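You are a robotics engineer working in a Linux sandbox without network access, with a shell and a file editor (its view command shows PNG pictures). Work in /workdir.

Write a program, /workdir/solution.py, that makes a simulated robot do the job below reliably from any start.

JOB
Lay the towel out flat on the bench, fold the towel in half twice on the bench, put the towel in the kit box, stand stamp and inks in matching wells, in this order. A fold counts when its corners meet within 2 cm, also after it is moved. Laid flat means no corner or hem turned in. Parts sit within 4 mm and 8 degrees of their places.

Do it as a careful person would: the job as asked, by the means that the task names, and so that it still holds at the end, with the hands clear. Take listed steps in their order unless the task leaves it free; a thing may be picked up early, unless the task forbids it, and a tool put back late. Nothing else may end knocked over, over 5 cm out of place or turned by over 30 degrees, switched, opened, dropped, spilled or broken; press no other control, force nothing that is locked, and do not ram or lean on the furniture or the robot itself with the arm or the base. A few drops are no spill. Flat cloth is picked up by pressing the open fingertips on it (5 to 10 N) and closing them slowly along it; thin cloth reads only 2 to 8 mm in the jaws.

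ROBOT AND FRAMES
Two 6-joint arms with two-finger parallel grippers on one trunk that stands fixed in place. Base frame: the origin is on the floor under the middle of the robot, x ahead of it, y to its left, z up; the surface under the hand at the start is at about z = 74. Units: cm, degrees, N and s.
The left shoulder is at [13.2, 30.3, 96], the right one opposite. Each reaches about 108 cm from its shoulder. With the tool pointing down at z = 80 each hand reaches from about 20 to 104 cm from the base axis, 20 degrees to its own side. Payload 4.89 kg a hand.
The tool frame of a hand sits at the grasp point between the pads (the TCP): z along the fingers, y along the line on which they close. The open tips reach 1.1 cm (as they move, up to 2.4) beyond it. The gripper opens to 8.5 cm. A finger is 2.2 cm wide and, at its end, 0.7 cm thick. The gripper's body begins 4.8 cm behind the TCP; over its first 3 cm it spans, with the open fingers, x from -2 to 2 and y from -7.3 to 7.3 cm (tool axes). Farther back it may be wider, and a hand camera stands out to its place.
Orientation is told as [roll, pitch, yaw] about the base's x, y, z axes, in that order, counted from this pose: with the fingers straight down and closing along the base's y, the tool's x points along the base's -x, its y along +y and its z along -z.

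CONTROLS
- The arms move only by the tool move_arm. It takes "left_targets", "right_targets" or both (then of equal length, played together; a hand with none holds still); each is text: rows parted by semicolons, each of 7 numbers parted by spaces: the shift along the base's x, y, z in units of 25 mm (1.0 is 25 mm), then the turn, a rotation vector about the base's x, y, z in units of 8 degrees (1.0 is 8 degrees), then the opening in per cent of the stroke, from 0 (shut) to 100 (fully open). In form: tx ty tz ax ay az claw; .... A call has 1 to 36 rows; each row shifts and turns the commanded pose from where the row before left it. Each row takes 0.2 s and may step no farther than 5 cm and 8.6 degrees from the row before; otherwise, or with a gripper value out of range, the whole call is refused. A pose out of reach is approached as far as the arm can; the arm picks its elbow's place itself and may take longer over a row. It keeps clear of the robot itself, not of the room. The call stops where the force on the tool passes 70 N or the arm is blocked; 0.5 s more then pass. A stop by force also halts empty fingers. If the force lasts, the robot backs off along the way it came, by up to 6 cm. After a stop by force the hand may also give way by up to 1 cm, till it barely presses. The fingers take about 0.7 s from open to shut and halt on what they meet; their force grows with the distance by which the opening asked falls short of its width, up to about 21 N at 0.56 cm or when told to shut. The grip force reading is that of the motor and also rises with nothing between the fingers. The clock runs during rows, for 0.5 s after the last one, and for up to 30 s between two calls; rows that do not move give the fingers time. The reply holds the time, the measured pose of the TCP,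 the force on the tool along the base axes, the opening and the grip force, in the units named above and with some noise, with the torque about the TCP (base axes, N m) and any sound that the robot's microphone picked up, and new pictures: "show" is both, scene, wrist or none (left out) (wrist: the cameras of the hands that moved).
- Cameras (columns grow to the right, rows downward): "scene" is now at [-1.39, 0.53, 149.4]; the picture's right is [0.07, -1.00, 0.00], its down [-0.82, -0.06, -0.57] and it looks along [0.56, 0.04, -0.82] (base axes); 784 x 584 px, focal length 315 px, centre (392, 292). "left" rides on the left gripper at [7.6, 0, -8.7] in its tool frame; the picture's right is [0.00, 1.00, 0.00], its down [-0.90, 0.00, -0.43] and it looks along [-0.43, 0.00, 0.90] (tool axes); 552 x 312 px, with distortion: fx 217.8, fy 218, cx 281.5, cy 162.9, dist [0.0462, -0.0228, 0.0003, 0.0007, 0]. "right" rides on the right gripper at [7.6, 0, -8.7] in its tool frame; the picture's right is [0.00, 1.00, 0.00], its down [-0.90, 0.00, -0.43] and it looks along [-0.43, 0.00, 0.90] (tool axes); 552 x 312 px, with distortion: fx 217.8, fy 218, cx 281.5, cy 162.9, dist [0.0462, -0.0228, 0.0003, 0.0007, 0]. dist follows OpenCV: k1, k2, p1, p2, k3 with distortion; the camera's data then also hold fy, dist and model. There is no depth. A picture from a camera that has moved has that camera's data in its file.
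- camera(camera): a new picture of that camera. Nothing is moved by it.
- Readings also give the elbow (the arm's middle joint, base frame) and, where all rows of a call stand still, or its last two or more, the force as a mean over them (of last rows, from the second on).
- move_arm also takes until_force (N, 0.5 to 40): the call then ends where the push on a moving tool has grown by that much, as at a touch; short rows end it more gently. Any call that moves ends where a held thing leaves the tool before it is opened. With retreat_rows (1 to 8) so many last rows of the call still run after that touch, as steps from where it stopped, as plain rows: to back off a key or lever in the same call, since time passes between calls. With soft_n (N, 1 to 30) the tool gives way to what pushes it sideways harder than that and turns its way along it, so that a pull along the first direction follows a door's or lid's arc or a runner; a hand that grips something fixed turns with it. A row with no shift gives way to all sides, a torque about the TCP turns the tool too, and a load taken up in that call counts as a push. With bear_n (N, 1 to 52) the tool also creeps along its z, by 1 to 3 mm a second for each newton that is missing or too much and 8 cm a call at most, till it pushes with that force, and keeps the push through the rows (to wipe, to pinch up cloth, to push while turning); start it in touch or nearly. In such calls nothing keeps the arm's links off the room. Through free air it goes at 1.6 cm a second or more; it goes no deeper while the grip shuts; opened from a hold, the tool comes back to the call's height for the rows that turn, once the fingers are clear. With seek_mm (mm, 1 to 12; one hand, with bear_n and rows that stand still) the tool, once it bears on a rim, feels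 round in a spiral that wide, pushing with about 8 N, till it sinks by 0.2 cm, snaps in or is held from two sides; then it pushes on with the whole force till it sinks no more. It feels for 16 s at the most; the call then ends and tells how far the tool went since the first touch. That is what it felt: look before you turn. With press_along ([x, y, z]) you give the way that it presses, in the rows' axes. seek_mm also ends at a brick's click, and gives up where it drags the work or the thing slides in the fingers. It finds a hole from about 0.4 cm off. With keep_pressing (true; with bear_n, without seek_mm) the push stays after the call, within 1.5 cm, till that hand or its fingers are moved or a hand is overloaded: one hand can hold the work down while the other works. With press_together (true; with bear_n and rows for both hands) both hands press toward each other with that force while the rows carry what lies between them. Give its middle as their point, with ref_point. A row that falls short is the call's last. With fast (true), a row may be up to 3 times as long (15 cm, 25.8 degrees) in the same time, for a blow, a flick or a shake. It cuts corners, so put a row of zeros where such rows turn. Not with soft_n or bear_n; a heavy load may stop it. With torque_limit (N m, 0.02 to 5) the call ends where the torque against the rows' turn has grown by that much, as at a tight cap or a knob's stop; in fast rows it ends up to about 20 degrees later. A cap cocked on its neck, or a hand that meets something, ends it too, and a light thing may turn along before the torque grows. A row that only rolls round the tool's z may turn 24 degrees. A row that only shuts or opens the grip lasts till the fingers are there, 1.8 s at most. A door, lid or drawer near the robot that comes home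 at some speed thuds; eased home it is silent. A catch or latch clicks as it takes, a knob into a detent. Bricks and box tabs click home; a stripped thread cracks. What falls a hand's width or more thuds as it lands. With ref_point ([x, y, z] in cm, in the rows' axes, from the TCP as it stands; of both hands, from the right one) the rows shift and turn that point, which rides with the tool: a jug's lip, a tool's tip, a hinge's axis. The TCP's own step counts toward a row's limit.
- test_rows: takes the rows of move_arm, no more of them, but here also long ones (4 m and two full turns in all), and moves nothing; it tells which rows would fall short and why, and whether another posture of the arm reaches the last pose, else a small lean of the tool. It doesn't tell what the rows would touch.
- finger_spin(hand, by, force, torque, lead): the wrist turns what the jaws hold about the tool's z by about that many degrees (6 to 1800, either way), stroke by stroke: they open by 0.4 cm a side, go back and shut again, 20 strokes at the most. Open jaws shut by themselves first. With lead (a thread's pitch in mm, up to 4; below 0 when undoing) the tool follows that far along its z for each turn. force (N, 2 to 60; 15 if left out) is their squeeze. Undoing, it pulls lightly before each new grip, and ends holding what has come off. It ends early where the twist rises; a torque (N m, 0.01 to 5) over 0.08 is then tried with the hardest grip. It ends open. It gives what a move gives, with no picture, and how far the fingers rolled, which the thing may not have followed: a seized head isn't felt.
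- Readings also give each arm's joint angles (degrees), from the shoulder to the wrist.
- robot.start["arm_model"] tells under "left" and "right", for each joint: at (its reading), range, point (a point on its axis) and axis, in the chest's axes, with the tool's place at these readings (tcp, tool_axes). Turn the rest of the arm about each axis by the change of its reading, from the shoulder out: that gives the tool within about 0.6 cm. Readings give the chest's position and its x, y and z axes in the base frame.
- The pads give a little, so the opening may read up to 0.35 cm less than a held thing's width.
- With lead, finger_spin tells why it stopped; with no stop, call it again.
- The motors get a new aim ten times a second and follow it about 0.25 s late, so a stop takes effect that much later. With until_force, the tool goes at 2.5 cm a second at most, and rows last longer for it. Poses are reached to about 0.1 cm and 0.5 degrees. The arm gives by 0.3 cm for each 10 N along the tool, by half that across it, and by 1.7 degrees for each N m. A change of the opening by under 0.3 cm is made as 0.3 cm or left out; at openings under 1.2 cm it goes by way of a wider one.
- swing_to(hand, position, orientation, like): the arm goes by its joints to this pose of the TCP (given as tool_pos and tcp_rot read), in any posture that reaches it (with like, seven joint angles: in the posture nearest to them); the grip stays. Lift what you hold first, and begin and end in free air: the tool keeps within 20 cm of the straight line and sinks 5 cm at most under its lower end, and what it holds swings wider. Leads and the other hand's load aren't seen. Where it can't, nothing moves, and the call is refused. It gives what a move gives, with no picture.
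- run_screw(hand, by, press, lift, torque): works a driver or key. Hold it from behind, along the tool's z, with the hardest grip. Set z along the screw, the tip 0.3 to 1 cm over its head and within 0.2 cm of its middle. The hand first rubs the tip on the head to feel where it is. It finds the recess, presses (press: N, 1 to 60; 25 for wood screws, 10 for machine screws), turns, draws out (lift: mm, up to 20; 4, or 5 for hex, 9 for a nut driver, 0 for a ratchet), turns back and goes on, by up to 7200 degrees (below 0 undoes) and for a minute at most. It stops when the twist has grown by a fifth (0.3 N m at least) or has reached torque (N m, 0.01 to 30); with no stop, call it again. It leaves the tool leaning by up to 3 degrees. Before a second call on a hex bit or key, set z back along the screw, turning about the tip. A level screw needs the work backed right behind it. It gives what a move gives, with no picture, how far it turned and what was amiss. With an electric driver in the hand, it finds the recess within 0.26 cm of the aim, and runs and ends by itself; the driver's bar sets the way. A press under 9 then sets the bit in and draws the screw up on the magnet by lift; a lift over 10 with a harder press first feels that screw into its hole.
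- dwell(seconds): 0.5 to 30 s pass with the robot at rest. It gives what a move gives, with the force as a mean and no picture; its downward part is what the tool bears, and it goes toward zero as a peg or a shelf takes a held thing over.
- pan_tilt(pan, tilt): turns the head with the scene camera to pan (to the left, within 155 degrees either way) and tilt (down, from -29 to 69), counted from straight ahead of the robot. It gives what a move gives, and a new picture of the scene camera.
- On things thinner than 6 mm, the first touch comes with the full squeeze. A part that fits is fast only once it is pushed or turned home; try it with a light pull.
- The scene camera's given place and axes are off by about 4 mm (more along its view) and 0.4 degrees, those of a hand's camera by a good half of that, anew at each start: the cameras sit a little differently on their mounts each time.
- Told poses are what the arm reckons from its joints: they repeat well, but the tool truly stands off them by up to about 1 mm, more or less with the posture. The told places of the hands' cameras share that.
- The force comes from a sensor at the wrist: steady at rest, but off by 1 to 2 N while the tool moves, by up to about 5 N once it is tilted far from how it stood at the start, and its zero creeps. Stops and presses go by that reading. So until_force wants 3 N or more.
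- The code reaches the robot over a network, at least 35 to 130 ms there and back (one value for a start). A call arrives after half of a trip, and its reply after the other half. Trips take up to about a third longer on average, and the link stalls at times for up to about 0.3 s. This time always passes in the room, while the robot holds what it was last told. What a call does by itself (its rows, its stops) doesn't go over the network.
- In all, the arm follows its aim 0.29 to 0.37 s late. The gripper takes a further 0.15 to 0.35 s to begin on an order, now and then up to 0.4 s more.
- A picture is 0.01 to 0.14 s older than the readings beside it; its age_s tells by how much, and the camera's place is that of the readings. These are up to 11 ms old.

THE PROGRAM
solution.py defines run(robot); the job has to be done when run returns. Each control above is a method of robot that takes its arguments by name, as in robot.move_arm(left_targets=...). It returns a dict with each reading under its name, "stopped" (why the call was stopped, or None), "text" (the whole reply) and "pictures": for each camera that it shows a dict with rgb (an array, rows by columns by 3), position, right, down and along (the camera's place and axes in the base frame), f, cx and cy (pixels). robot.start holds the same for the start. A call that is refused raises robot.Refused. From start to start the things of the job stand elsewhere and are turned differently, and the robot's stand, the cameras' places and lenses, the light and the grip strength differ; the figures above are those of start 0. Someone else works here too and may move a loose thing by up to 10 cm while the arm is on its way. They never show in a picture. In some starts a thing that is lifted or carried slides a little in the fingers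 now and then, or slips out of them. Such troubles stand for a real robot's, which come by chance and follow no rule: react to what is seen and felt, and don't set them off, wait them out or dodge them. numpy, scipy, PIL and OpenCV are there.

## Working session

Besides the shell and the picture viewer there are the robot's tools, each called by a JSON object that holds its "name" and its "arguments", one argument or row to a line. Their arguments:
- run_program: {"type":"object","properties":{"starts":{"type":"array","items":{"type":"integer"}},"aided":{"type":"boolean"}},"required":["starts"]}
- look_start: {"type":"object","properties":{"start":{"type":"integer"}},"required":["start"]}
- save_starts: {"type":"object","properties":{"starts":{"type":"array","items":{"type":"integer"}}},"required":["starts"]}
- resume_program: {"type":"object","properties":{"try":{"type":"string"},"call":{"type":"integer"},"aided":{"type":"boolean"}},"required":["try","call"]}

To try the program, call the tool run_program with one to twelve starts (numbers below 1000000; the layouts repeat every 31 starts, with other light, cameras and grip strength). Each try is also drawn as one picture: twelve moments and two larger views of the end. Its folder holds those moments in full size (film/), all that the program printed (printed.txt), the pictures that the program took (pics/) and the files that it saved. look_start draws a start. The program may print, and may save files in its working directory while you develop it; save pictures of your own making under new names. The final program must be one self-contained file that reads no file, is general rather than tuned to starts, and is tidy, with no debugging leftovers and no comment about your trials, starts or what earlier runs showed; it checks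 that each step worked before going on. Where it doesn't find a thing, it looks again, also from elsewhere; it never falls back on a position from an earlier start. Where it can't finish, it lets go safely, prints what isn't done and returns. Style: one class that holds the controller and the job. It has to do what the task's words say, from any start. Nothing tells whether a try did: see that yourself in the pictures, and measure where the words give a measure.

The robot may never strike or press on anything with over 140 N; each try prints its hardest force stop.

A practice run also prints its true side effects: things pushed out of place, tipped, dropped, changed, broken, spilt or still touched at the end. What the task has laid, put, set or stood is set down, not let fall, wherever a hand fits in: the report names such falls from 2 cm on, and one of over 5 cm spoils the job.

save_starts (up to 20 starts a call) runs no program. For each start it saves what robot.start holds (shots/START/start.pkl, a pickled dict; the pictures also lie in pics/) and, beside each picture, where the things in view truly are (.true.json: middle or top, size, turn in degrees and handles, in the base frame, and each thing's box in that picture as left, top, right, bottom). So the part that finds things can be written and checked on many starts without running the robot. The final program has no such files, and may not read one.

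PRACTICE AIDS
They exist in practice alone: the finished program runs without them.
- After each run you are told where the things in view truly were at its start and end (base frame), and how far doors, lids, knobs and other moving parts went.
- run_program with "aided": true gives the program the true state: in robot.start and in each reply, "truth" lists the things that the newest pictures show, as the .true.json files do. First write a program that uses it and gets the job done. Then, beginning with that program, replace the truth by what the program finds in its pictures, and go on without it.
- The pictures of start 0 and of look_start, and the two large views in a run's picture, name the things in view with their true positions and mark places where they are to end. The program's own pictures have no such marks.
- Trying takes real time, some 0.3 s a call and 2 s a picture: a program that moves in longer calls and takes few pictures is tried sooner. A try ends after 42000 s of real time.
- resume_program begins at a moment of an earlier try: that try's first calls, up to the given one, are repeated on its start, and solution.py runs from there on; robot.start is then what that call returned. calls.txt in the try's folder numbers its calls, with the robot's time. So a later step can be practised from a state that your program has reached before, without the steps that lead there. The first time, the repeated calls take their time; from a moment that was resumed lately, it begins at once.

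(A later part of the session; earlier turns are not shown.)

{"name": "run_program", "arguments": {
  "starts": [201,94,97,215,217,120,223,224,187,156,182,108],
  "aided": true
}}

```text
start 201: the program ran to its end; ended at 430 s after 173 calls; force stops 0; side effects: none; picture: runs/144_start201/film.png
truly, at the start (base frame, cm): towel middle [83.3, 38.6, 76.4], its own corners [[79.1, 51.1, 74.1], [89.6, 38.6, 74.1], [69.8, 28.1, 74.1], [82.5, 49.4, 75.8]], 16% lying open; bench top [97.3, -24.5, 74.0], turned -90.0 degrees; kit box top [73.8, -16.2, 74.5], turned -90.0 degrees; dot stamp middle [74.3, -44.2, 77.6], turned -176.0 degrees; red ink pot middle [80.9, -43.7, 76.9], turned -86.0 degrees; yellow ink pot middle [67.7, -44.6, 76.9], turned -86.0 degrees; green ink pot middle [61.1, -45.1, 76.9], turned -86.0 degrees; blue ink pot middle [87.5, -43.2, 76.9], turned -86.0 degrees; ink tray middle [74.3, -44.2, 74.5], turned -86.0 degrees; kit box middle [73.8, -19.5, 75.8], turned -90.0 degrees
truly, at the end (base frame, cm): towel middle [75.1, -15.6, 74.9], its own corners [[63.8, -23.7, 74.6], [65.1, -23.9, 75.9], [62.6, -22.2, 75.0], [64.1, -24.1, 74.9]], 26% lying open; bench top [97.3, -24.5, 74.0], turned -90.0 degrees; kit box top [73.8, -16.2, 74.5], turned -90.0 degrees; dot stamp middle [74.3, -44.2, 77.6], turned -176.0 degrees; red ink pot middle [80.9, -43.7, 76.9], turned -86.0 degrees; yellow ink pot middle [67.7, -44.6, 76.9], turned -86.0 degrees; green ink pot middle [61.1, -45.1, 76.9], turned -86.0 degrees; blue ink pot middle [87.5, -43.2, 76.9], turned -86.0 degrees; kit box middle [73.8, -19.5, 75.8], turned -90.0 degrees; ink tray middle [74.3, -44.2, 74.5], turned -86.0 degrees

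start 94: the program ran to its end; ended at 384 s after 174 calls; force stops 0; side effects: none; picture: runs/144_start94/film.png
truly, at the start (base frame, cm): towel middle [75.6, 25.4, 76.8], its own corners [[71.7, 38.5, 74.1], [82.8, 27.7, 74.1], [62.9, 14.8, 74.1], [74.1, 34.4, 78.4]], 15% lying open; bench top [82.3, -29.5, 74.0], turned -90.0 degrees; kit box top [58.8, -21.2, 74.5], turned -90.0 degrees; dot stamp middle [59.9, -47.3, 77.6], turned -177.0 degrees; red ink pot middle [66.5, -47.0, 76.9], turned -87.0 degrees; yellow ink pot middle [53.4, -47.7, 76.9], turned -87.0 degrees; green ink pot middle [46.8, -48.0, 76.9], turned -87.0 degrees; blue ink pot middle [73.1, -46.6, 76.9], turned -87.0 degrees; ink tray middle [59.9, -47.3, 74.5], turned -87.0 degrees; kit box middle [58.8, -24.5, 75.8], turned -90.0 degrees
truly, at the end (base frame, cm): towel middle [59.5, -19.8, 74.9], its own corners [[46.9, -26.8, 74.7], [47.1, -26.6, 74.6], [48.5, -27.5, 74.8], [49.1, -27.5, 74.9]], 26% lying open; bench top [82.3, -29.5, 74.0], turned -90.0 degrees; kit box top [58.8, -21.2, 74.5], turned -90.0 degrees; dot stamp middle [59.9, -47.3, 77.6], turned -177.0 degrees; red ink pot middle [66.5, -47.0, 76.9], turned -87.0 degrees; yellow ink pot middle [53.4, -47.7, 76.9], turned -87.0 degrees; green ink pot middle [46.8, -48.0, 76.9], turned -87.0 degrees; blue ink pot middle [73.1, -46.6, 76.9], turned -87.0 degrees; kit box middle [58.8, -24.5, 75.8], turned -90.0 degrees; ink tray middle [59.9, -47.3, 74.5], turned -87.0 degrees

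start 97: the program ran to its end; ended at 473 s after 191 calls; force stops 0; side effects: none; picture: runs/144_start97/film.png
truly, at the start (base frame, cm): towel middle [75.1, 41.6, 76.3], its own corners [[68.3, 52.6, 74.1], [80.9, 44.3, 74.1], [69.0, 32.4, 74.1], [69.4, 52.3, 74.3]], 17% lying open; bench top [87.3, -14.5, 74.0], turned -90.0 degrees; kit box top [63.8, -6.2, 74.5], turned -90.0 degrees; dot stamp middle [68.7, -31.5, 77.6], turned -172.0 degrees; red ink pot middle [75.2, -30.6, 76.9], turned -82.0 degrees; yellow ink pot middle [62.2, -32.5, 76.9], turned -82.0 degrees; green ink pot middle [55.6, -33.4, 76.9], turned -82.0 degrees; blue ink pot middle [81.8, -29.7, 76.9], turned -82.0 degrees; ink tray middle [68.7, -31.5, 74.5], turned -82.0 degrees; kit box middle [63.8, -9.5, 75.8], turned -90.0 degrees
truly, at the end (base frame, cm): towel middle [65.0, -4.8, 74.9], its own corners [[54.0, -12.1, 74.6], [54.3, -12.8, 76.9], [52.4, -12.1, 75.2], [52.5, -10.5, 74.6]], 27% lying open; bench top [87.3, -14.5, 74.0], turned -90.0 degrees; kit box top [63.8, -6.2, 74.5], turned -90.0 degrees; dot stamp middle [68.7, -31.5, 77.6], turned -172.0 degrees; red ink pot middle [75.2, -30.6, 76.9], turned -82.0 degrees; yellow ink pot middle [62.2, -32.5, 76.9], turned -82.0 degrees; green ink pot middle [55.6, -33.4, 76.9], turned -82.0 degrees; blue ink pot middle [81.8, -29.7, 76.9], turned -82.0 degrees; kit box middle [63.8, -9.5, 75.8], turned -90.0 degrees; ink tray middle [68.7, -31.5, 74.5], turned -82.0 degrees

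start 215: the program ran to its end; ended at 463 s after 191 calls; force stops 0; side effects: towel is still touched; picture: runs/144_start215/film.png
truly, at the start (base frame, cm): towel middle [75.5, 8.5, 76.5], its own corners [[66.1, 18.9, 74.1], [80.6, 13.0, 74.1], [66.6, -3.4, 74.1], [73.0, 19.3, 76.6]], 18% lying open; bench top [87.3, -54.5, 74.0], turned -90.0 degrees; kit box top [63.8, -46.2, 74.5], turned -90.0 degrees; dot stamp middle [68.6, -71.1, 77.6], turned -175.0 degrees; red ink pot middle [76.4, -71.1, 76.9], turned -84.0 degrees; yellow ink pot middle [62.0, -71.6, 76.9], turned -85.0 degrees; green ink pot middle [55.4, -72.2, 76.9], turned -85.0 degrees; blue ink pot middle [81.7, -70.1, 76.9], turned -85.0 degrees; kit box middle [63.8, -49.5, 75.8], turned -90.0 degrees; ink tray middle [68.6, -71.1, 74.5], turned -85.0 degrees
truly, at the end (base frame, cm): towel middle [59.6, -1.3, 74.8], its own corners [[47.8, 5.3, 75.3], [47.8, 6.7, 74.1], [49.5, 8.6, 74.2], [49.8, 6.3, 76.2]], 26% lying open; yellow ink pot middle [62.0, -71.6, 76.9], turned -85.0 degrees; green ink pot middle [55.4, -72.2, 76.9], turned -85.0 degrees; kit box middle [63.8, -49.5, 75.8], turned -90.0 degrees

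start 217: the program ran to its end; ended at 514 s after 197 calls; force stops 0; side effects: none; picture: runs/144_start217/film.png
truly, at the start (base frame, cm): towel middle [58.6, 82.1, 76.2], its own corners [[53.9, 94.4, 74.1], [63.9, 83.2, 74.1], [48.6, 74.0, 74.4], [61.6, 92.4, 74.1]], 18% lying open; bench top [67.3, 15.5, 74.0], turned -90.0 degrees; kit box top [43.8, 23.8, 74.5], turned -90.0 degrees; dot stamp middle [47.8, -0.6, 77.6], turned -175.0 degrees; red ink pot middle [54.4, -0.1, 76.9], turned -85.0 degrees; yellow ink pot middle [41.2, -1.1, 76.9], turned -85.0 degrees; green ink pot middle [34.6, -1.6, 76.9], turned -85.0 degrees; blue ink pot middle [60.9, 0.5, 76.9], turned -85.0 degrees; ink tray middle [47.8, -0.6, 74.5], turned -85.0 degrees; kit box middle [43.8, 20.5, 75.8], turned -90.0 degrees
truly, at the end (base frame, cm): towel middle [43.5, 20.5, 75.4], its own corners [[30.8, 19.7, 74.8], [35.1, 17.6, 74.6], [32.7, 29.4, 74.6], [34.7, 31.7, 75.9]], 27% lying open; bench top [67.3, 15.5, 74.0], turned -90.0 degrees; kit box top [43.8, 23.8, 74.5], turned -90.0 degrees; dot stamp middle [47.8, -0.6, 77.6], turned -175.0 degrees; red ink pot middle [54.4, -0.1, 76.9], turned -85.0 degrees; yellow ink pot middle [41.2, -1.1, 76.9], turned -85.0 degrees; green ink pot middle [34.6, -1.6, 76.9], turned -85.0 degrees; blue ink pot middle [60.9, 0.5, 76.9], turned -85.0 degrees; kit box middle [43.8, 20.5, 75.8], turned -90.0 degrees; yellow t-shirt middle [62.0, -42.5, 76.2], its own corners (two of the hem, then the upper outer ends) [[56.9, -44.8, 74.3], [62.4, -41.9, 74.2], [65.2, -48.7, 74.1], [57.6, -31.0, 74.1]], the middle of its top edge [66.5, -39.0, 74.2], 22% lying open; ink tray middle [47.8, -0.6, 74.5], turned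 -85.0 degrees

start 120: the program ran to its end; ended at 284 s after 122 calls; force stops 0; side effects: none; picture: runs/144_start120/film.png
truly, at the start (base frame, cm): towel middle [68.1, 37.6, 76.2], its own corners [[67.6, 50.8, 74.1], [73.5, 36.9, 74.1], [51.5, 34.9, 74.1], [74.1, 46.7, 74.1]], 20% lying open; bench top [82.3, -19.5, 74.0], turned -90.0 degrees; kit box top [58.8, -11.2, 74.5], turned -90.0 degrees; dot stamp middle [61.0, -39.8, 77.6], turned -78.0 degrees; red ink pot middle [67.8, -39.8, 76.9], turned 178.0 degrees; yellow ink pot middle [53.5, -39.3, 76.9], turned -89.0 degrees; green ink pot middle [46.9, -39.4, 76.9], turned -89.0 degrees; blue ink pot middle [73.7, -39.8, 76.9], turned 107.0 degrees; ink tray middle [60.1, -39.0, 74.5], turned -89.0 degrees; kit box middle [58.8, -14.5, 75.8], turned -90.0 degrees
truly, at the end (base frame, cm): towel middle [55.0, 14.2, 74.4], its own corners [[40.9, 10.2, 74.3], [43.4, 6.5, 74.5], [44.8, 5.5, 74.6], [45.8, 6.8, 74.5]], 28% lying open; bench top [82.3, -19.5, 74.0], turned -90.0 degrees; kit box top [58.8, -11.2, 74.5], turned -90.0 degrees; dot stamp middle [61.0, -39.8, 77.6], turned -78.0 degrees; red ink pot middle [67.8, -39.8, 76.9], turned 178.0 degrees; yellow ink pot middle [53.5, -39.3, 76.9], turned -89.0 degrees; green ink pot middle [46.9, -39.4, 76.9], turned -89.0 degrees; blue ink pot middle [73.7, -39.8, 76.9], turned 107.0 degrees; kit box middle [58.8, -14.5, 75.8], turned -90.0 degrees; ink tray middle [60.1, -39.0, 74.5], turned -89.0 degrees

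start 223: the program ran to its end; ended at 581 s after 244 calls; force stops 0; side effects: none; picture: runs/144_start223/film.png
truly, at the start (base frame, cm): towel middle [79.7, 32.9, 76.8], its own corners [[80.4, 46.1, 74.1], [85.2, 31.4, 74.1], [64.9, 29.6, 74.1], [82.0, 40.7, 78.9]], 17% lying open; bench top [87.3, -24.5, 74.0], turned -90.0 degrees; kit box top [63.8, -16.2, 74.5], turned -90.0 degrees; dot stamp middle [67.1, -43.4, 77.6], turned -81.0 degrees; red ink pot middle [74.3, -41.4, 76.9], turned -80.0 degrees; yellow ink pot middle [61.3, -43.8, 76.9], turned -80.0 degrees; green ink pot middle [54.8, -45.0, 76.9], turned -80.0 degrees; blue ink pot middle [80.8, -40.2, 76.9], turned -80.0 degrees; ink tray middle [67.8, -42.6, 74.5], turned -80.0 degrees; kit box middle [63.8, -19.5, 75.8], turned -90.0 degrees
truly, at the end (base frame, cm): towel middle [58.5, 12.7, 74.7], its own corners [[49.1, 1.0, 74.7], [50.4, -0.1, 76.2], [43.1, 19.5, 72.4], [56.2, 18.8, 74.1]], 34% lying open; bench top [87.3, -24.5, 74.0], turned -90.0 degrees; kit box top [63.8, -16.2, 74.5], turned -90.0 degrees; dot stamp middle [67.1, -43.4, 77.6], turned -81.0 degrees; red ink pot middle [74.3, -41.4, 76.9], turned -80.0 degrees; yellow ink pot middle [61.3, -43.8, 76.9], turned -80.0 degrees; green ink pot middle [54.8, -45.0, 76.9], turned -80.0 degrees; blue ink pot middle [80.8, -40.2, 76.9], turned -80.0 degrees; kit box middle [63.8, -19.5, 75.8], turned -90.0 degrees; ink tray middle [67.8, -42.6, 74.5], turned -80.0 degrees

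start 224: the program ran to its end; ended at 440 s after 181 calls; force stops 0; side effects: none; picture: runs/144_start224/film.png
truly, at the start (base frame, cm): towel middle [60.6, 33.3, 76.6], its own corners [[58.7, 46.6, 74.1], [66.7, 32.7, 74.1], [50.8, 26.0, 74.1], [65.0, 42.6, 76.1]], 16% lying open; bench top [77.3, -24.5, 74.0], turned -90.0 degrees; kit box top [53.8, -16.2, 74.5], turned -90.0 degrees; dot stamp middle [56.8, -43.5, 77.6], turned -176.0 degrees; red ink pot middle [63.4, -43.1, 76.9], turned -86.0 degrees; yellow ink pot middle [50.2, -44.0, 76.9], turned -86.0 degrees; green ink pot middle [43.7, -44.5, 76.9], turned -86.0 degrees; blue ink pot middle [70.0, -42.6, 76.9], turned -86.0 degrees; ink tray middle [56.8, -43.5, 74.5], turned -86.0 degrees; kit box middle [53.8, -19.5, 75.8], turned -90.0 degrees
truly, at the end (base frame, cm): towel middle [55.2, -16.0, 74.8], its own corners [[44.1, -23.4, 75.1], [44.4, -24.6, 75.6], [44.2, -25.2, 74.7], [43.8, -23.4, 75.3]], 27% lying open; bench top [77.3, -24.5, 74.0], turned -90.0 degrees; kit box top [54.0, -16.2, 74.5], turned -90.0 degrees; dot stamp middle [56.8, -43.5, 77.6], turned -176.0 degrees; red ink pot middle [63.4, -43.1, 76.9], turned -86.0 degrees; yellow ink pot middle [50.2, -44.0, 76.9], turned -86.0 degrees; green ink pot middle [43.7, -44.5, 76.9], turned -86.0 degrees; blue ink pot middle [70.0, -42.6, 76.9], turned -86.0 degrees; kit box middle [54.0, -19.5, 75.8], turned -90.0 degrees; ink tray middle [56.8, -43.5, 74.5], turned -86.0 degrees

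start 187: the program ran to its end; ended at 416 s after 177 calls; force stops 0; side effects: none; picture: runs/144_start187/film.png
truly, at the start (base frame, cm): towel middle [75.6, 25.4, 76.8], its own corners [[71.7, 38.5, 74.1], [82.8, 27.7, 74.1], [62.9, 14.8, 74.1], [74.1, 34.4, 78.4]], 15% lying open; bench top [82.3, -29.5, 74.0], turned -90.0 degrees; kit box top [58.8, -21.2, 74.5], turned -90.0 degrees; dot stamp middle [59.9, -47.3, 77.6], turned -177.0 degrees; red ink pot middle [66.5, -47.0, 76.9], turned -87.0 degrees; yellow ink pot middle [53.4, -47.7, 76.9], turned -87.0 degrees; green ink pot middle [46.8, -48.0, 76.9], turned -87.0 degrees; blue ink pot middle [73.1, -46.6, 76.9], turned -87.0 degrees; kit box middle [58.8, -24.5, 75.8], turned -90.0 degrees; ink tray middle [59.9, -47.3, 74.5], turned -87.0 degrees
truly, at the end (base frame, cm): towel middle [59.7, -22.2, 74.9], its own corners [[48.6, -14.2, 74.6], [48.9, -14.7, 77.3], [48.4, -14.0, 75.9], [48.5, -15.6, 74.7]], 26% lying open; bench top [82.3, -29.5, 74.0], turned -90.0 degrees; kit box top [58.8, -21.2, 74.5], turned -90.0 degrees; dot stamp middle [59.9, -47.3, 77.6], turned -177.0 degrees; red ink pot middle [66.5, -47.0, 76.9], turned -87.0 degrees; yellow ink pot middle [53.4, -47.7, 76.9], turned -87.0 degrees; green ink pot middle [46.8, -48.0, 76.9], turned -87.0 degrees; blue ink pot middle [73.1, -46.6, 76.9], turned -87.0 degrees; kit box middle [58.8, -24.5, 75.8], turned -90.0 degrees; ink tray middle [59.9, -47.3, 74.5], turned -87.0 degrees

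start 156: the program ran to its end; ended at 405 s after 174 calls; force stops 0; side effects: none; picture: runs/144_start156/film.png
truly, at the start (base frame, cm): towel middle [75.6, 25.4, 76.8], its own corners [[71.7, 38.5, 74.1], [82.8, 27.7, 74.1], [62.9, 14.8, 74.1], [74.1, 34.4, 78.4]], 15% lying open; bench top [82.3, -29.5, 74.0], turned -90.0 degrees; kit box top [58.8, -21.2, 74.5], turned -90.0 degrees; dot stamp middle [59.9, -47.3, 77.6], turned -177.0 degrees; red ink pot middle [66.5, -47.0, 76.9], turned -87.0 degrees; yellow ink pot middle [53.4, -47.7, 76.9], turned -87.0 degrees; green ink pot middle [46.8, -48.0, 76.9], turned -87.0 degrees; blue ink pot middle [73.1, -46.6, 76.9], turned -87.0 degrees; kit box middle [58.8, -24.5, 75.8], turned -90.0 degrees; ink tray middle [59.9, -47.3, 74.5], turned -87.0 degrees
truly, at the end (base frame, cm): towel middle [53.7, 3.0, 74.6], its own corners [[43.1, 13.2, 74.7], [41.7, 10.3, 74.9], [38.9, 4.2, 73.7], [40.6, 3.3, 74.1]], 30% lying open; bench top [82.3, -29.5, 74.0], turned -90.0 degrees; kit box top [58.8, -21.2, 74.5], turned -90.0 degrees; dot stamp middle [59.9, -47.3, 77.6], turned -177.0 degrees; red ink pot middle [66.5, -47.0, 76.9], turned -87.0 degrees; yellow ink pot middle [53.4, -47.7, 76.9], turned -87.0 degrees; green ink pot middle [46.8, -48.0, 76.9], turned -87.0 degrees; blue ink pot middle [73.1, -46.6, 76.9], turned -87.0 degrees; kit box middle [58.8, -24.5, 75.8], turned -90.0 degrees; ink tray middle [59.9, -47.3, 74.5], turned -87.0 degrees

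start 182: the program ran to its end; ended at 402 s after 167 calls; force stops 0; side effects: towel is still touched; picture: runs/144_start182/film.png
truly, at the start (base frame, cm): towel middle [68.1, 37.6, 76.2], its own corners [[67.6, 50.8, 74.1], [73.5, 36.9, 74.1], [51.5, 34.9, 74.1], [74.1, 46.7, 74.1]], 20% lying open; bench top [82.3, -19.5, 74.0], turned -90.0 degrees; kit box top [58.8, -11.2, 74.5], turned -90.0 degrees; dot stamp middle [61.0, -39.8, 77.6], turned -78.0 degrees; red ink pot middle [67.8, -39.9, 76.9], turned 178.0 degrees; yellow ink pot middle [53.5, -39.3, 76.9], turned -89.0 degrees; green ink pot middle [46.9, -39.4, 76.9], turned -89.0 degrees; blue ink pot middle [73.7, -39.8, 76.9], turned 107.0 degrees; kit box middle [58.8, -14.5, 75.8], turned -90.0 degrees; ink tray middle [60.1, -39.1, 74.5], turned -89.0 degrees
truly, at the end (base frame, cm): towel middle [55.1, 13.0, 75.4], its own corners [[44.9, 4.5, 74.7], [45.0, 4.3, 74.1], [43.2, 5.8, 74.4], [43.1, 5.8, 74.6]], 23% lying open; bench top [82.3, -19.5, 74.0], turned -90.0 degrees; kit box top [58.8, -11.2, 74.5], turned -90.0 degrees; kit box middle [58.8, -14.5, 75.8], turned -90.0 degrees

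start 108: the program ran to its end; ended at 381 s after 150 calls; force stops 0; side effects: none; picture: runs/144_start108/film.png
truly, at the start (base frame, cm): towel middle [83.3, 38.6, 76.4], its own corners [[79.1, 51.1, 74.1], [89.6, 38.6, 74.1], [69.8, 28.1, 74.1], [82.5, 49.4, 75.8]], 16% lying open; bench top [97.3, -24.5, 74.0], turned -90.0 degrees; kit box top [73.8, -16.2, 74.5], turned -90.0 degrees; dot stamp middle [74.3, -44.2, 77.6], turned -176.0 degrees; red ink pot middle [80.9, -43.7, 76.9], turned -86.0 degrees; yellow ink pot middle [67.7, -44.6, 76.9], turned -86.0 degrees; green ink pot middle [61.1, -45.1, 76.9], turned -86.0 degrees; blue ink pot middle [87.5, -43.2, 76.9], turned -86.0 degrees; ink tray middle [74.3, -44.2, 74.5], turned -86.0 degrees; kit box middle [73.8, -19.5, 75.8], turned -90.0 degrees
truly, at the end (base frame, cm): towel middle [74.0, -17.3, 74.8], its own corners [[64.2, -8.0, 75.4], [62.3, -9.6, 74.8], [60.9, -10.9, 74.6], [63.8, -8.3, 74.6]], 28% lying open; bench top [97.3, -24.5, 74.0], turned -90.0 degrees; kit box top [73.8, -16.2, 74.5], turned -90.0 degrees; dot stamp middle [74.3, -44.2, 77.6], turned -176.0 degrees; red ink pot middle [80.9, -43.7, 76.9], turned -86.0 degrees; yellow ink pot middle [67.7, -44.6, 76.9], turned -86.0 degrees; green ink pot middle [61.1, -45.1, 76.9], turned -86.0 degrees; blue ink pot middle [87.5, -43.2, 76.9], turned -86.0 degrees; kit box middle [73.8, -19.5, 75.8], turned -90.0 degrees; ink tray middle [74.3, -44.2, 74.5], turned -86.0 degrees
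```

```bash
cd /workdir; bash dev/k.sh 144 "VAR|K f2|K bx|K f1.see|LIFTED|SWEPT|ERR|FLAT"
```

```text
== 108
VAR 5
FLAT 82 184
K f1.see 111 [[-0.1,-0.3,0.5],[0.2,0.0,1.0]] | 0.3/1.0 | top 1.1 w 8.53 8.53
K f2.start 112 len -0.0 0.3 -0.3 -0.3 out -0.2 -0.3 0.3 0.1 at 23.5 16.3 z 0.9 0.4 0.0 1.0 | 47.0/47.0 | top 1.1 w 8.53 8.53
LIFTED 120 left open 6.53 off -0.3 -0.1 z 0.48 0.41 0.41 > 0.41 0.41
K f2.pin 120 len 0.0 0.5 -0.5 -0.5 out -0.3 -0.4 0.4 0.2 at 20.1 16.0 z 0.9 0.4 0.0 1.0 | 40.3/40.3 | top 6.2 w 0.41 0.41
K f2.hang 122 len -0.7 1.0 -1.0 -1.3 out 0.3 -1.2 1.2 1.4 at 21.4 15.4 | 3.2/3.9 | top 25.4 w 0.41 0.41
K f2.see 127 len -0.5 0.9 -0.9 -1.0 out 0.3 -1.2 1.2 1.4 at 20.7 15.9 z 0.1 0.0 0.0 0.8 | 3.2/3.3 | top 1.7 w 8.53 4.99
SWEPT 140 left 0.61 0.96
K bx.pin 140 len -0.5 0.8 -0.8 -1.0 out 0.2 -1.2 1.2 1.4 at 20.8 15.5 z 0.1 0.0 0.0 0.8 | 3.2/3.3 | top 2.2 w 0.61 0.96
K bx.hang 142 len 0.0 1.1 -1.1 -1.8 out 0.1 -1.3 1.3 1.5 at 21.6 16.1 | 6.0/6.7 | top 27.9 w 0.43 0.87
K bx.see 150 len 0.1 1.4 -1.4 -1.9 out -0.0 -1.3 1.3 1.6 at 21.4 15.2 z 0.7 0.5 0.5 1.3 | 4.4/4.5 | top 2.6 w 4.99 8.47
== 120
VAR 5
FLAT 77 143
K f1.see 106 [[0.9,-1.7,-0.3],[0.1,0.1,0.2]] | 1.9/1.9 | top 1.4 w 8.53 8.53
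K f2.start 107 len -0.4 -0.3 0.3 -1.4 out -0.0 0.1 -0.1 -1.0 at 23.6 16.6 z 0.2 0.0 0.4 0.1 | 47.3/47.3 | top 1.4 w 8.53 8.53
LIFTED 115 right open 6.52 off -0.3 0.5 z 0.59 0.6 0.36 > 0.32 0.36
K f2.pin 115 len -0.8 -0.4 0.4 -1.4 out 0.5 0.3 -0.3 -1.1 at 20.7 15.9 z 0.1 0.0 0.4 0.1 | 41.5/41.5 | top 6.2 w 0.36 0.32
K f2.hang 117 len -2.8 -1.0 1.0 -3.7 out 3.2 1.8 -1.8 1.6 at 23.0 13.7 | 5.5/6.7 | top 25.4 w 0.36 0.32
K f2.see 122 len -2.6 -1.2 1.2 -3.6 out 2.8 1.8 -1.8 1.5 at 22.4 14.2 z 0.5 0.4 0.2 0.4 | 6.1/6.1 | top 2.2 w 8.53 5.0
ERR 122 truly bad
== 156
VAR 3
FLAT 129 267
K f1.see 158 [[0.2,0.1,1.1],[-3.5,-0.7,0.0]] | 3.6/3.6 | top 1.9 w 8.53 8.53
K f2.start 159 len -0.4 0.3 -0.3 -0.4 out 2.2 -1.3 1.3 1.1 at 23.3 15.2 z 0.0 0.0 0.0 1.1 | 46.8/46.8 | top 1.9 w 8.53 8.53
LIFTED 167 left open 5.77 off -0.3 0.0 z 0.35 1.07 0.32 > 1.07 0.32
K f2.pin 167 len -1.0 -0.0 0.0 -0.2 out 2.6 -1.1 1.1 0.9 at 21.1 14.4 z 0.0 0.0 0.0 1.0 | 42.2/42.2 | top 6.0 w 1.07 0.32
K f2.hang 169 len -1.6 0.0 0.0 -0.1 out 6.6 0.1 -0.1 4.1 at 22.2 10.3 | 10.9/11.0 | top 24.5 w 1.04 0.32
K f2.see 174 len -3.4 -0.9 0.9 -2.0 out 7.0 0.5 -0.4 4.1 at 24.0 9.8 z 0.6 0.0 -0.4 0.8 | 10.2/10.2 | top 2.4 w 8.53 4.99
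ERR 174 truly bad
== 182
VAR 4
FLAT 108 234
K f1.see 137 [[-0.0,0.1,0.4],[0.1,-0.3,0.2]] | 0.3/0.4 | top 1.0 w 8.52 8.52
K f2.start 138 len -0.0 0.1 -0.1 -0.4 out -0.2 -0.2 0.2 0.1 at 23.6 16.7 z 0.4 0.0 0.0 0.2 | 47.2/47.2 | top 1.0 w 8.52 8.52
LIFTED 146 right open 6.12 off 0.1 0.2 z 0.34 0.48 0.67 > 0.36 0.67
K f2.pin 146 len -0.6 -0.1 0.1 -0.6 out 0.3 0.1 -0.1 0.2 at 20.8 16.2 z 0.4 0.0 0.0 0.2 | 41.5/41.5 | top 5.9 w 0.67 0.36
K f2.hang 148 len -2.1 0.0 0.0 -2.1 out 2.0 -0.0 0.0 1.9 at 22.5 15.1 | 2.3/3.1 | top 25.2 w 0.65 0.36
K f2.see 153 len -1.8 -0.1 0.1 -1.7 out 1.4 0.0 0.0 1.3 at 21.6 16.4 z 0.0 0.3 0.5 0.5 | 2.4/2.4 | top 3.3 w 8.52 5.04
SWEPT 166 right 0.41 0.0
K bx.pin 166 len -1.9 0.0 0.0 -1.8 out 1.4 0.0 0.0 1.2 at 20.9 16.7 z 0.0 0.3 0.5 0.6 | 2.4/2.4 | top 3.2 w 0.0 0.41
ERR 167 a hand has not got hold of the towel
== 187
VAR 2
FLAT 104 216
K f1.see 133 [[0.7,0.3,1.9],[-0.8,0.9,0.7]] | 1.2/2.0 | top 2.0 w 8.47 8.51
K f2.start 134 len 0.5 -0.5 0.5 0.2 out 0.2 -0.6 0.6 -0.1 at 23.0 16.1 z 1.5 0.8 0.0 1.9 | 47.0/47.0 | top 2.0 w 8.47 8.51
LIFTED 142 left open 6.52 off 0.4 -0.2 z 0.36 0.4 0.65 > 0.4 0.61
K f2.pin 142 len 0.3 -0.6 0.6 0.2 out 0.4 -0.4 0.4 -0.2 at 19.5 16.0 z 1.5 0.8 0.0 1.8 | 39.9/39.9 | top 6.0 w 0.4 0.61
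K f2.hang 144 len -0.2 -0.5 0.5 -0.8 out 0.9 -0.5 0.5 0.4 at 20.7 15.6 | 4.5/4.5 | top 25.0 w 0.4 0.44
K f2.free 151 len -0.6 -0.8 0.8 0.5 out 0.6 -1.1 1.1 0.8 at 19.0 15.7 z 0.0 0.1 0.4 2.0 | 2.6/2.9 | top 2.7 w 5.0 5.04
K f2.see 154 len -0.6 -0.8 0.8 0.5 out 0.6 -1.1 1.1 0.8 at 19.0 15.7 z 0.0 0.1 0.4 2.0 | 2.6/2.9 | top 2.7 w 8.51 5.04
SWEPT 167 left 1.27 0.68
K bx.pin 167 len -0.6 -0.9 0.9 0.5 out 0.6 -1.0 1.0 0.8 at 18.8 15.5 z 0.0 0.1 0.4 2.0 | 2.6/3.0 | top 2.8 w 1.27 0.68
K bx.hang 169 len 0.2 0.0 0.0 -0.8 out 0.8 -0.8 0.8 0.4 at 21.1 15.8 | 4.7/4.8 | top 28.7 w 1.23 0.61
K bx.see 177 len -0.2 -0.1 0.1 -0.4 out 0.6 -0.8 0.8 0.1 at 20.3 15.1 z 0.5 0.6 1.8 3.2 | 1.6/2.8 | top 3.3 w 8.47 5.04
== 201
VAR 0
FLAT 101 226
K f1.see 130 [[0.1,-0.9,0.7],[0.3,-0.4,0.4]] | 0.9/1.1 | top 1.1 w 8.52 8.52
K f2.start 131 len 0.1 -0.3 0.3 -0.6 out 0.1 0.4 -0.4 -0.5 at 23.7 16.6 z 0.4 0.0 0.3 1.0 | 47.8/47.8 | top 1.1 w 8.52 8.52
LIFTED 139 right open 5.76 off -0.3 0.3 z 0.53 0.85 0.33 > 0.4 0.29
K f2.pin 139 len -0.5 -0.4 0.4 -1.1 out 0.9 0.8 -0.8 -0.5 at 20.9 16.4 z 0.4 0.0 0.3 1.0 | 41.8/41.8 | top 5.6 w 0.29 0.4
K f2.hang 141 len -1.0 -0.6 0.6 -1.7 out 1.2 0.8 -0.8 0.6 at 21.9 16.1 | 3.6/3.8 | top 25.3 w 0.29 0.4
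K f2.free 148 len -1.3 -0.9 0.9 -0.9 out 1.2 1.0 -1.0 -0.2 at 20.5 15.3 z 0.0 0.1 0.4 1.3 | 3.1/3.1 | top 2.6 w 5.04 5.04
K f2.see 151 len -1.3 -0.9 0.9 -0.9 out 1.2 1.0 -1.0 -0.2 at 20.5 15.3 z 0.0 0.1 0.4 1.3 | 3.1/3.1 | top 2.6 w 8.52 5.04
SWEPT 164 right 1.0 0.6
K bx.pin 164 len -1.4 -0.9 0.9 -0.9 out 1.2 1.0 -1.0 -0.2 at 20.6 15.5 z 0.0 0.1 0.4 1.3 | 3.1/3.1 | top 2.7 w 0.6 1.0
K bx.hang 166 len 0.1 -0.6 0.6 -1.9 out 0.4 1.0 -1.0 1.3 at 21.7 15.5 | 2.3/3.5 | top 28.6 w 0.29 0.48
K bx.see 173 len -0.4 -0.7 0.7 -1.7 out 0.5 0.9 -1.0 0.7 at 20.4 15.3 z 0.5 0.8 0.9 1.8 | 3.0/3.2 | top 2.5 w 5.01 8.48
== 215
VAR 3
FLAT 132 272
K f1.see 161 [[0.3,0.9,0.9],[0.1,0.5,0.1]] | 0.9/1.3 | top 1.9 w 8.51 8.51
K f2.start 162 len 0.4 -0.1 0.1 -0.8 out 0.4 0.5 -0.5 -0.8 at 23.4 17.2 z 0.5 0.4 0.9 1.8 | 47.4/47.4 | top 1.9 w 8.51 8.51
LIFTED 170 left open 5.73 off 0.1 -0.6 z 0.37 0.48 0.53 > 0.44 0.48
K f2.pin 170 len 0.1 0.2 -0.2 -1.2 out 0.8 0.6 -0.6 -0.8 at 20.4 17.5 z 0.5 0.4 0.9 1.8 | 40.8/40.8 | top 5.5 w 0.44 0.48
K f2.hang 172 len -1.7 0.0 0.0 -2.4 out 2.8 0.4 -0.4 1.2 at 22.2 16.2 | 4.4/4.7 | top 25.0 w 0.44 0.48
K f2.see 177 len -1.6 0.1 -0.1 -2.1 out 2.6 0.7 -0.6 0.4 at 21.6 16.6 z 0.1 0.0 1.2 2.1 | 3.6/3.7 | top 2.8 w 8.51 4.97
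SWEPT 190 left 1.08 0.0
K bx.pin 190 len -1.7 0.0 0.0 -2.0 out 2.6 0.7 -0.7 0.2 at 21.3 16.6 z 0.1 0.0 1.2 2.1 | 3.7/3.9 | top 2.7 w 1.08 0.0
ERR 191 stopped in row 6 (right hand): the held thing left the tool; the commanded pose is now the measured 
== 217
VAR 4
FLAT 122 263
K f1.see 153 [[-0.3,0.2,1.0],[0.2,0.1,0.3]] | 0.4/1.1 | top 1.2 w 8.47 8.51
K f2.start 154 len 0.0 -0.1 0.1 -0.1 out 0.0 0.2 -0.2 0.1 at 23.6 16.6 z 0.5 0.2 0.1 1.1 | 47.3/47.3 | top 1.2 w 8.47 8.51
LIFTED 162 left open 6.12 off 0.1 -0.1 z 0.26 0.48 0.79 > 0.44 0.68
K f2.pin 162 len 0.2 0.1 -0.1 -0.3 out 0.1 0.3 -0.3 0.0 at 20.1 16.9 z 0.5 0.2 0.1 1.1 | 40.2/40.2 | top 6.0 w 0.44 0.68
K f2.hang 165 len -0.4 0.3 -0.3 -0.9 out 1.0 -0.5 0.5 0.2 at 21.1 16.7 | 4.5/4.5 | top 28.9 w 0.44 0.59
K f2.see 170 len -1.0 0.2 -0.2 -0.5 out 1.2 -0.7 0.7 0.4 at 19.9 17.1 z 0.0 0.0 0.4 1.8 | 2.2/2.3 | top 2.1 w 8.51 4.99
SWEPT 184 left 1.21 0.44
K bx.pin 184 len -1.1 0.2 -0.2 -0.5 out 1.3 -0.6 0.7 0.6 at 20.1 16.9 z 0.0 0.0 0.4 1.8 | 2.3/2.3 | top 2.4 w 1.21 0.44
K bx.hang 187 len -3.0 0.0 0.0 -5.4 out 4.3 -0.2 0.2 5.2 at 25.5 11.4 | 13.0/14.1 | top 27.9 w 1.12 0.44
K bx.see 197 len 0.2 -2.1 2.1 -1.8 out 0.9 1.1 -1.1 3.1 at 20.9 13.6 z 0.5 0.5 0.7 1.8 | 14.1/14.2 | top 6.3 w 8.51 5.04
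ERR 197 truly bad
== 223
VAR 0
FLAT 192 429
K f1.see 221 [[0.8,-1.1,1.4],[0.2,-0.2,0.1]] | 1.4/2.0 | top 2.1 w 8.48 8.52
K f2.start 222 len 0.0 -0.2 0.2 -0.9 out -0.2 -0.0 0.0 -0.8 at 23.7 16.5 z 0.4 0.3 0.6 2.0 | 47.6/47.6 | top 2.1 w 8.48 8.52
LIFTED 230 right open 5.76 off -0.2 0.5 z 0.34 0.92 1.0 > 0.8 0.92
K f2.pin 230 len -0.1 -0.3 0.3 -1.5 out -0.2 -0.1 0.1 -0.3 at 20.9 16.3 z 0.3 0.3 0.6 2.0 | 42.1/42.1 | top 5.6 w 0.92 0.8
K f2.hang 232 len -3.0 -2.6 2.6 -3.9 out -2.7 0.5 -0.5 -1.6 at 24.5 18.5 | 20.9/21.0 | top 24.6 w 0.88 0.28
K f2.free 239 len 0.6 -6.5 6.6 -0.7 out -2.2 -0.4 0.3 -1.1 at 19.7 18.8 z 0.6 0.0 -1.7 2.1 | 20.9/21.3 | top 2.9 w 5.04 4.96
K f2.see 244 len 0.6 -6.5 6.6 -0.7 out -2.2 -0.4 0.3 -1.1 at 19.7 18.8 z 0.6 0.0 -1.7 2.1 | 20.9/21.3 | top 2.9 w 8.52 4.96
ERR 244 truly bad
== 224
VAR 1
FLAT 106 213
K f1.see 137 [[-0.4,0.1,0.2],[-0.5,-0.3,0.1]] | 0.6/0.6 | top 1.0 w 8.48 8.48
K f2.start 138 len 0.4 0.1 -0.1 0.0 out 0.7 0.2 -0.2 0.2 at 23.6 16.4 z 0.1 0.0 0.0 0.2 | 47.6/47.6 | top 1.0 w 8.48 8.48
LIFTED 146 right open 6.12 off 0.1 0.2 z 0.37 0.59 0.56 > 0.56 0.56
K f2.pin 146 len 0.4 0.2 -0.2 -0.1 out 0.5 -0.0 0.0 0.3 at 20.1 16.4 z 0.1 0.0 0.0 0.2 | 40.4/40.4 | top 5.9 w 0.56 0.56
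K f2.hang 148 len 0.1 0.0 0.0 -0.2 out 1.0 -0.0 0.0 0.2 at 21.0 16.0 | 2.1/2.1 | top 25.4 w 0.56 0.56
K f2.free 155 len -0.0 0.2 -0.2 0.1 out 0.7 0.1 -0.1 -0.1 at 20.1 17.0 z 0.1 0.4 0.5 0.6 | 0.8/1.0 | top 2.0 w 5.03 5.0
K f2.see 158 len -0.0 0.2 -0.2 0.1 out 0.7 0.1 -0.1 -0.1 at 20.1 17.0 z 0.1 0.4 0.5 0.6 | 0.8/1.0 | top 2.0 w 8.52 5.0
SWEPT 171 right 0.65 0.48
K bx.pin 171 len 0.1 0.2 -0.2 0.1 out 0.7 0.1 -0.1 -0.1 at 19.8 16.9 z 0.1 0.4 0.5 0.7 | 0.8/1.0 | top 2.8 w 0.48 0.65
K bx.hang 173 len 0.4 0.0 0.0 0.0 out 1.2 0.5 -0.5 -0.5 at 20.8 17.1 | 2.1/2.2 | top 28.4 w 0.36 0.59
K bx.see 181 len 0.0 -0.2 0.1 0.5 out 1.2 0.6 -0.6 -0.6 at 19.7 16.2 z 0.6 1.5 1.0 1.2 | 1.8/1.9 | top 3.0 w 8.52 5.0
== 94
VAR 1
FLAT 101 181
K f1.see 130 [[0.4,-1.4,0.2],[0.4,-0.4,0.0]] | 1.5/1.5 | top 1.4 w 8.53 8.53
K f2.start 131 len -0.1 -0.5 0.5 -0.9 out -0.4 0.0 -0.0 -0.4 at 23.7 16.7 z 0.0 0.0 0.0 0.2 | 47.8/47.8 | top 1.4 w 8.53 8.53
LIFTED 139 right open 6.12 off -0.5 0.4 z 0.36 0.55 0.72 > 0.47 0.72
K f2.pin 139 len -0.3 -0.4 0.4 -1.1 out -0.1 0.1 -0.1 -0.4 at 20.7 16.4 z 0.1 0.0 0.0 0.2 | 41.4/41.4 | top 6.0 w 0.72 0.47
K f2.hang 141 len -1.9 -0.1 0.1 -2.6 out 0.6 -0.5 0.5 1.5 at 22.6 14.8 | 2.1/3.3 | top 25.4 w 0.68 0.47
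K f2.free 148 len -1.8 -0.1 0.1 -1.5 out 0.7 -0.7 0.7 1.1 at 21.7 15.0 z 0.1 0.0 0.0 0.2 | 2.3/2.3 | top 2.3 w 4.95 5.0
K f2.see 151 len -1.8 -0.1 0.1 -1.5 out 0.7 -0.7 0.7 1.1 at 21.7 15.0 z 0.1 0.0 0.0 0.2 | 2.3/2.3 | top 2.3 w 8.53 5.0
SWEPT 164 right 0.68 0.47
K bx.pin 164 len -1.8 -0.2 0.2 -1.5 out 0.8 -0.7 0.7 1.2 at 21.7 14.3 z 0.1 0.0 0.0 0.2 | 2.3/2.3 | top 2.6 w 0.47 0.68
K bx.hang 166 len -1.0 0.0 -0.0 -2.6 out 0.5 -0.1 0.1 1.0 at 23.1 14.4 | 1.3/3.0 | top 28.0 w 0.45 0.33
K bx.see 174 len -1.5 -0.1 0.1 -2.1 out 0.8 -0.1 0.1 0.8 at 21.8 13.9 z 0.7 0.5 0.6 0.8 | 2.3/2.3 | top 3.8 w 8.53 5.0
== 97
VAR 2
FLAT 118 265
K f1.see 147 [[0.3,-1.1,1.8],[0.0,-0.1,1.0]] | 1.1/2.1 | top 2.2 w 8.47 8.52
K f2.start 148 len -0.3 -0.4 0.4 -0.7 out 0.3 0.3 -0.3 -0.6 at 23.8 16.3 z 1.0 0.0 0.3 2.1 | 47.7/47.7 | top 2.2 w 8.47 8.52
LIFTED 156 right open 6.55 off -0.3 0.3 z 0.28 0.84 0.31 > 0.36 0.31
K f2.pin 156 len -0.7 -0.6 0.6 -1.0 out 0.4 0.4 -0.4 -0.5 at 20.9 15.9 z 1.0 0.0 0.3 2.1 | 41.7/41.7 | top 6.0 w 0.31 0.36
K f2.hang 158 len -2.1 -0.3 0.3 -1.9 out 1.8 0.3 -0.3 0.4 at 22.3 14.9 | 4.7/4.7 | top 25.5 w 0.31 0.36
K f2.free 165 len -2.2 -0.7 0.7 -1.4 out 1.6 0.2 -0.2 0.8 at 21.0 15.6 z 0.0 0.0 0.4 2.4 | 3.3/3.4 | top 2.9 w 5.04 4.99
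K f2.see 168 len -2.2 -0.7 0.7 -1.4 out 1.6 0.2 -0.2 0.8 at 21.0 15.6 z 0.0 0.0 0.4 2.4 | 3.3/3.4 | top 2.9 w 8.52 4.97
SWEPT 181 right 0.67 0.36
K bx.pin 181 len -2.1 -0.6 0.6 -1.4 out 1.5 0.2 -0.2 0.7 at 20.7 15.2 z 0.0 0.0 0.4 2.4 | 3.2/3.2 | top 3.1 w 0.36 0.67
K bx.hang 183 len -1.7 -0.1 0.1 -2.2 out 0.8 -0.7 0.7 1.1 at 22.2 14.7 | 5.2/5.2 | top 28.5 w 0.36 0.41
K bx.see 191 len -1.6 -0.1 0.1 -1.8 out 0.8 -0.8 0.8 1.5 at 21.3 13.5 z 0.5 0.5 1.1 2.8 | 2.9/3.7 | top 2.9 w 8.52 4.99
```

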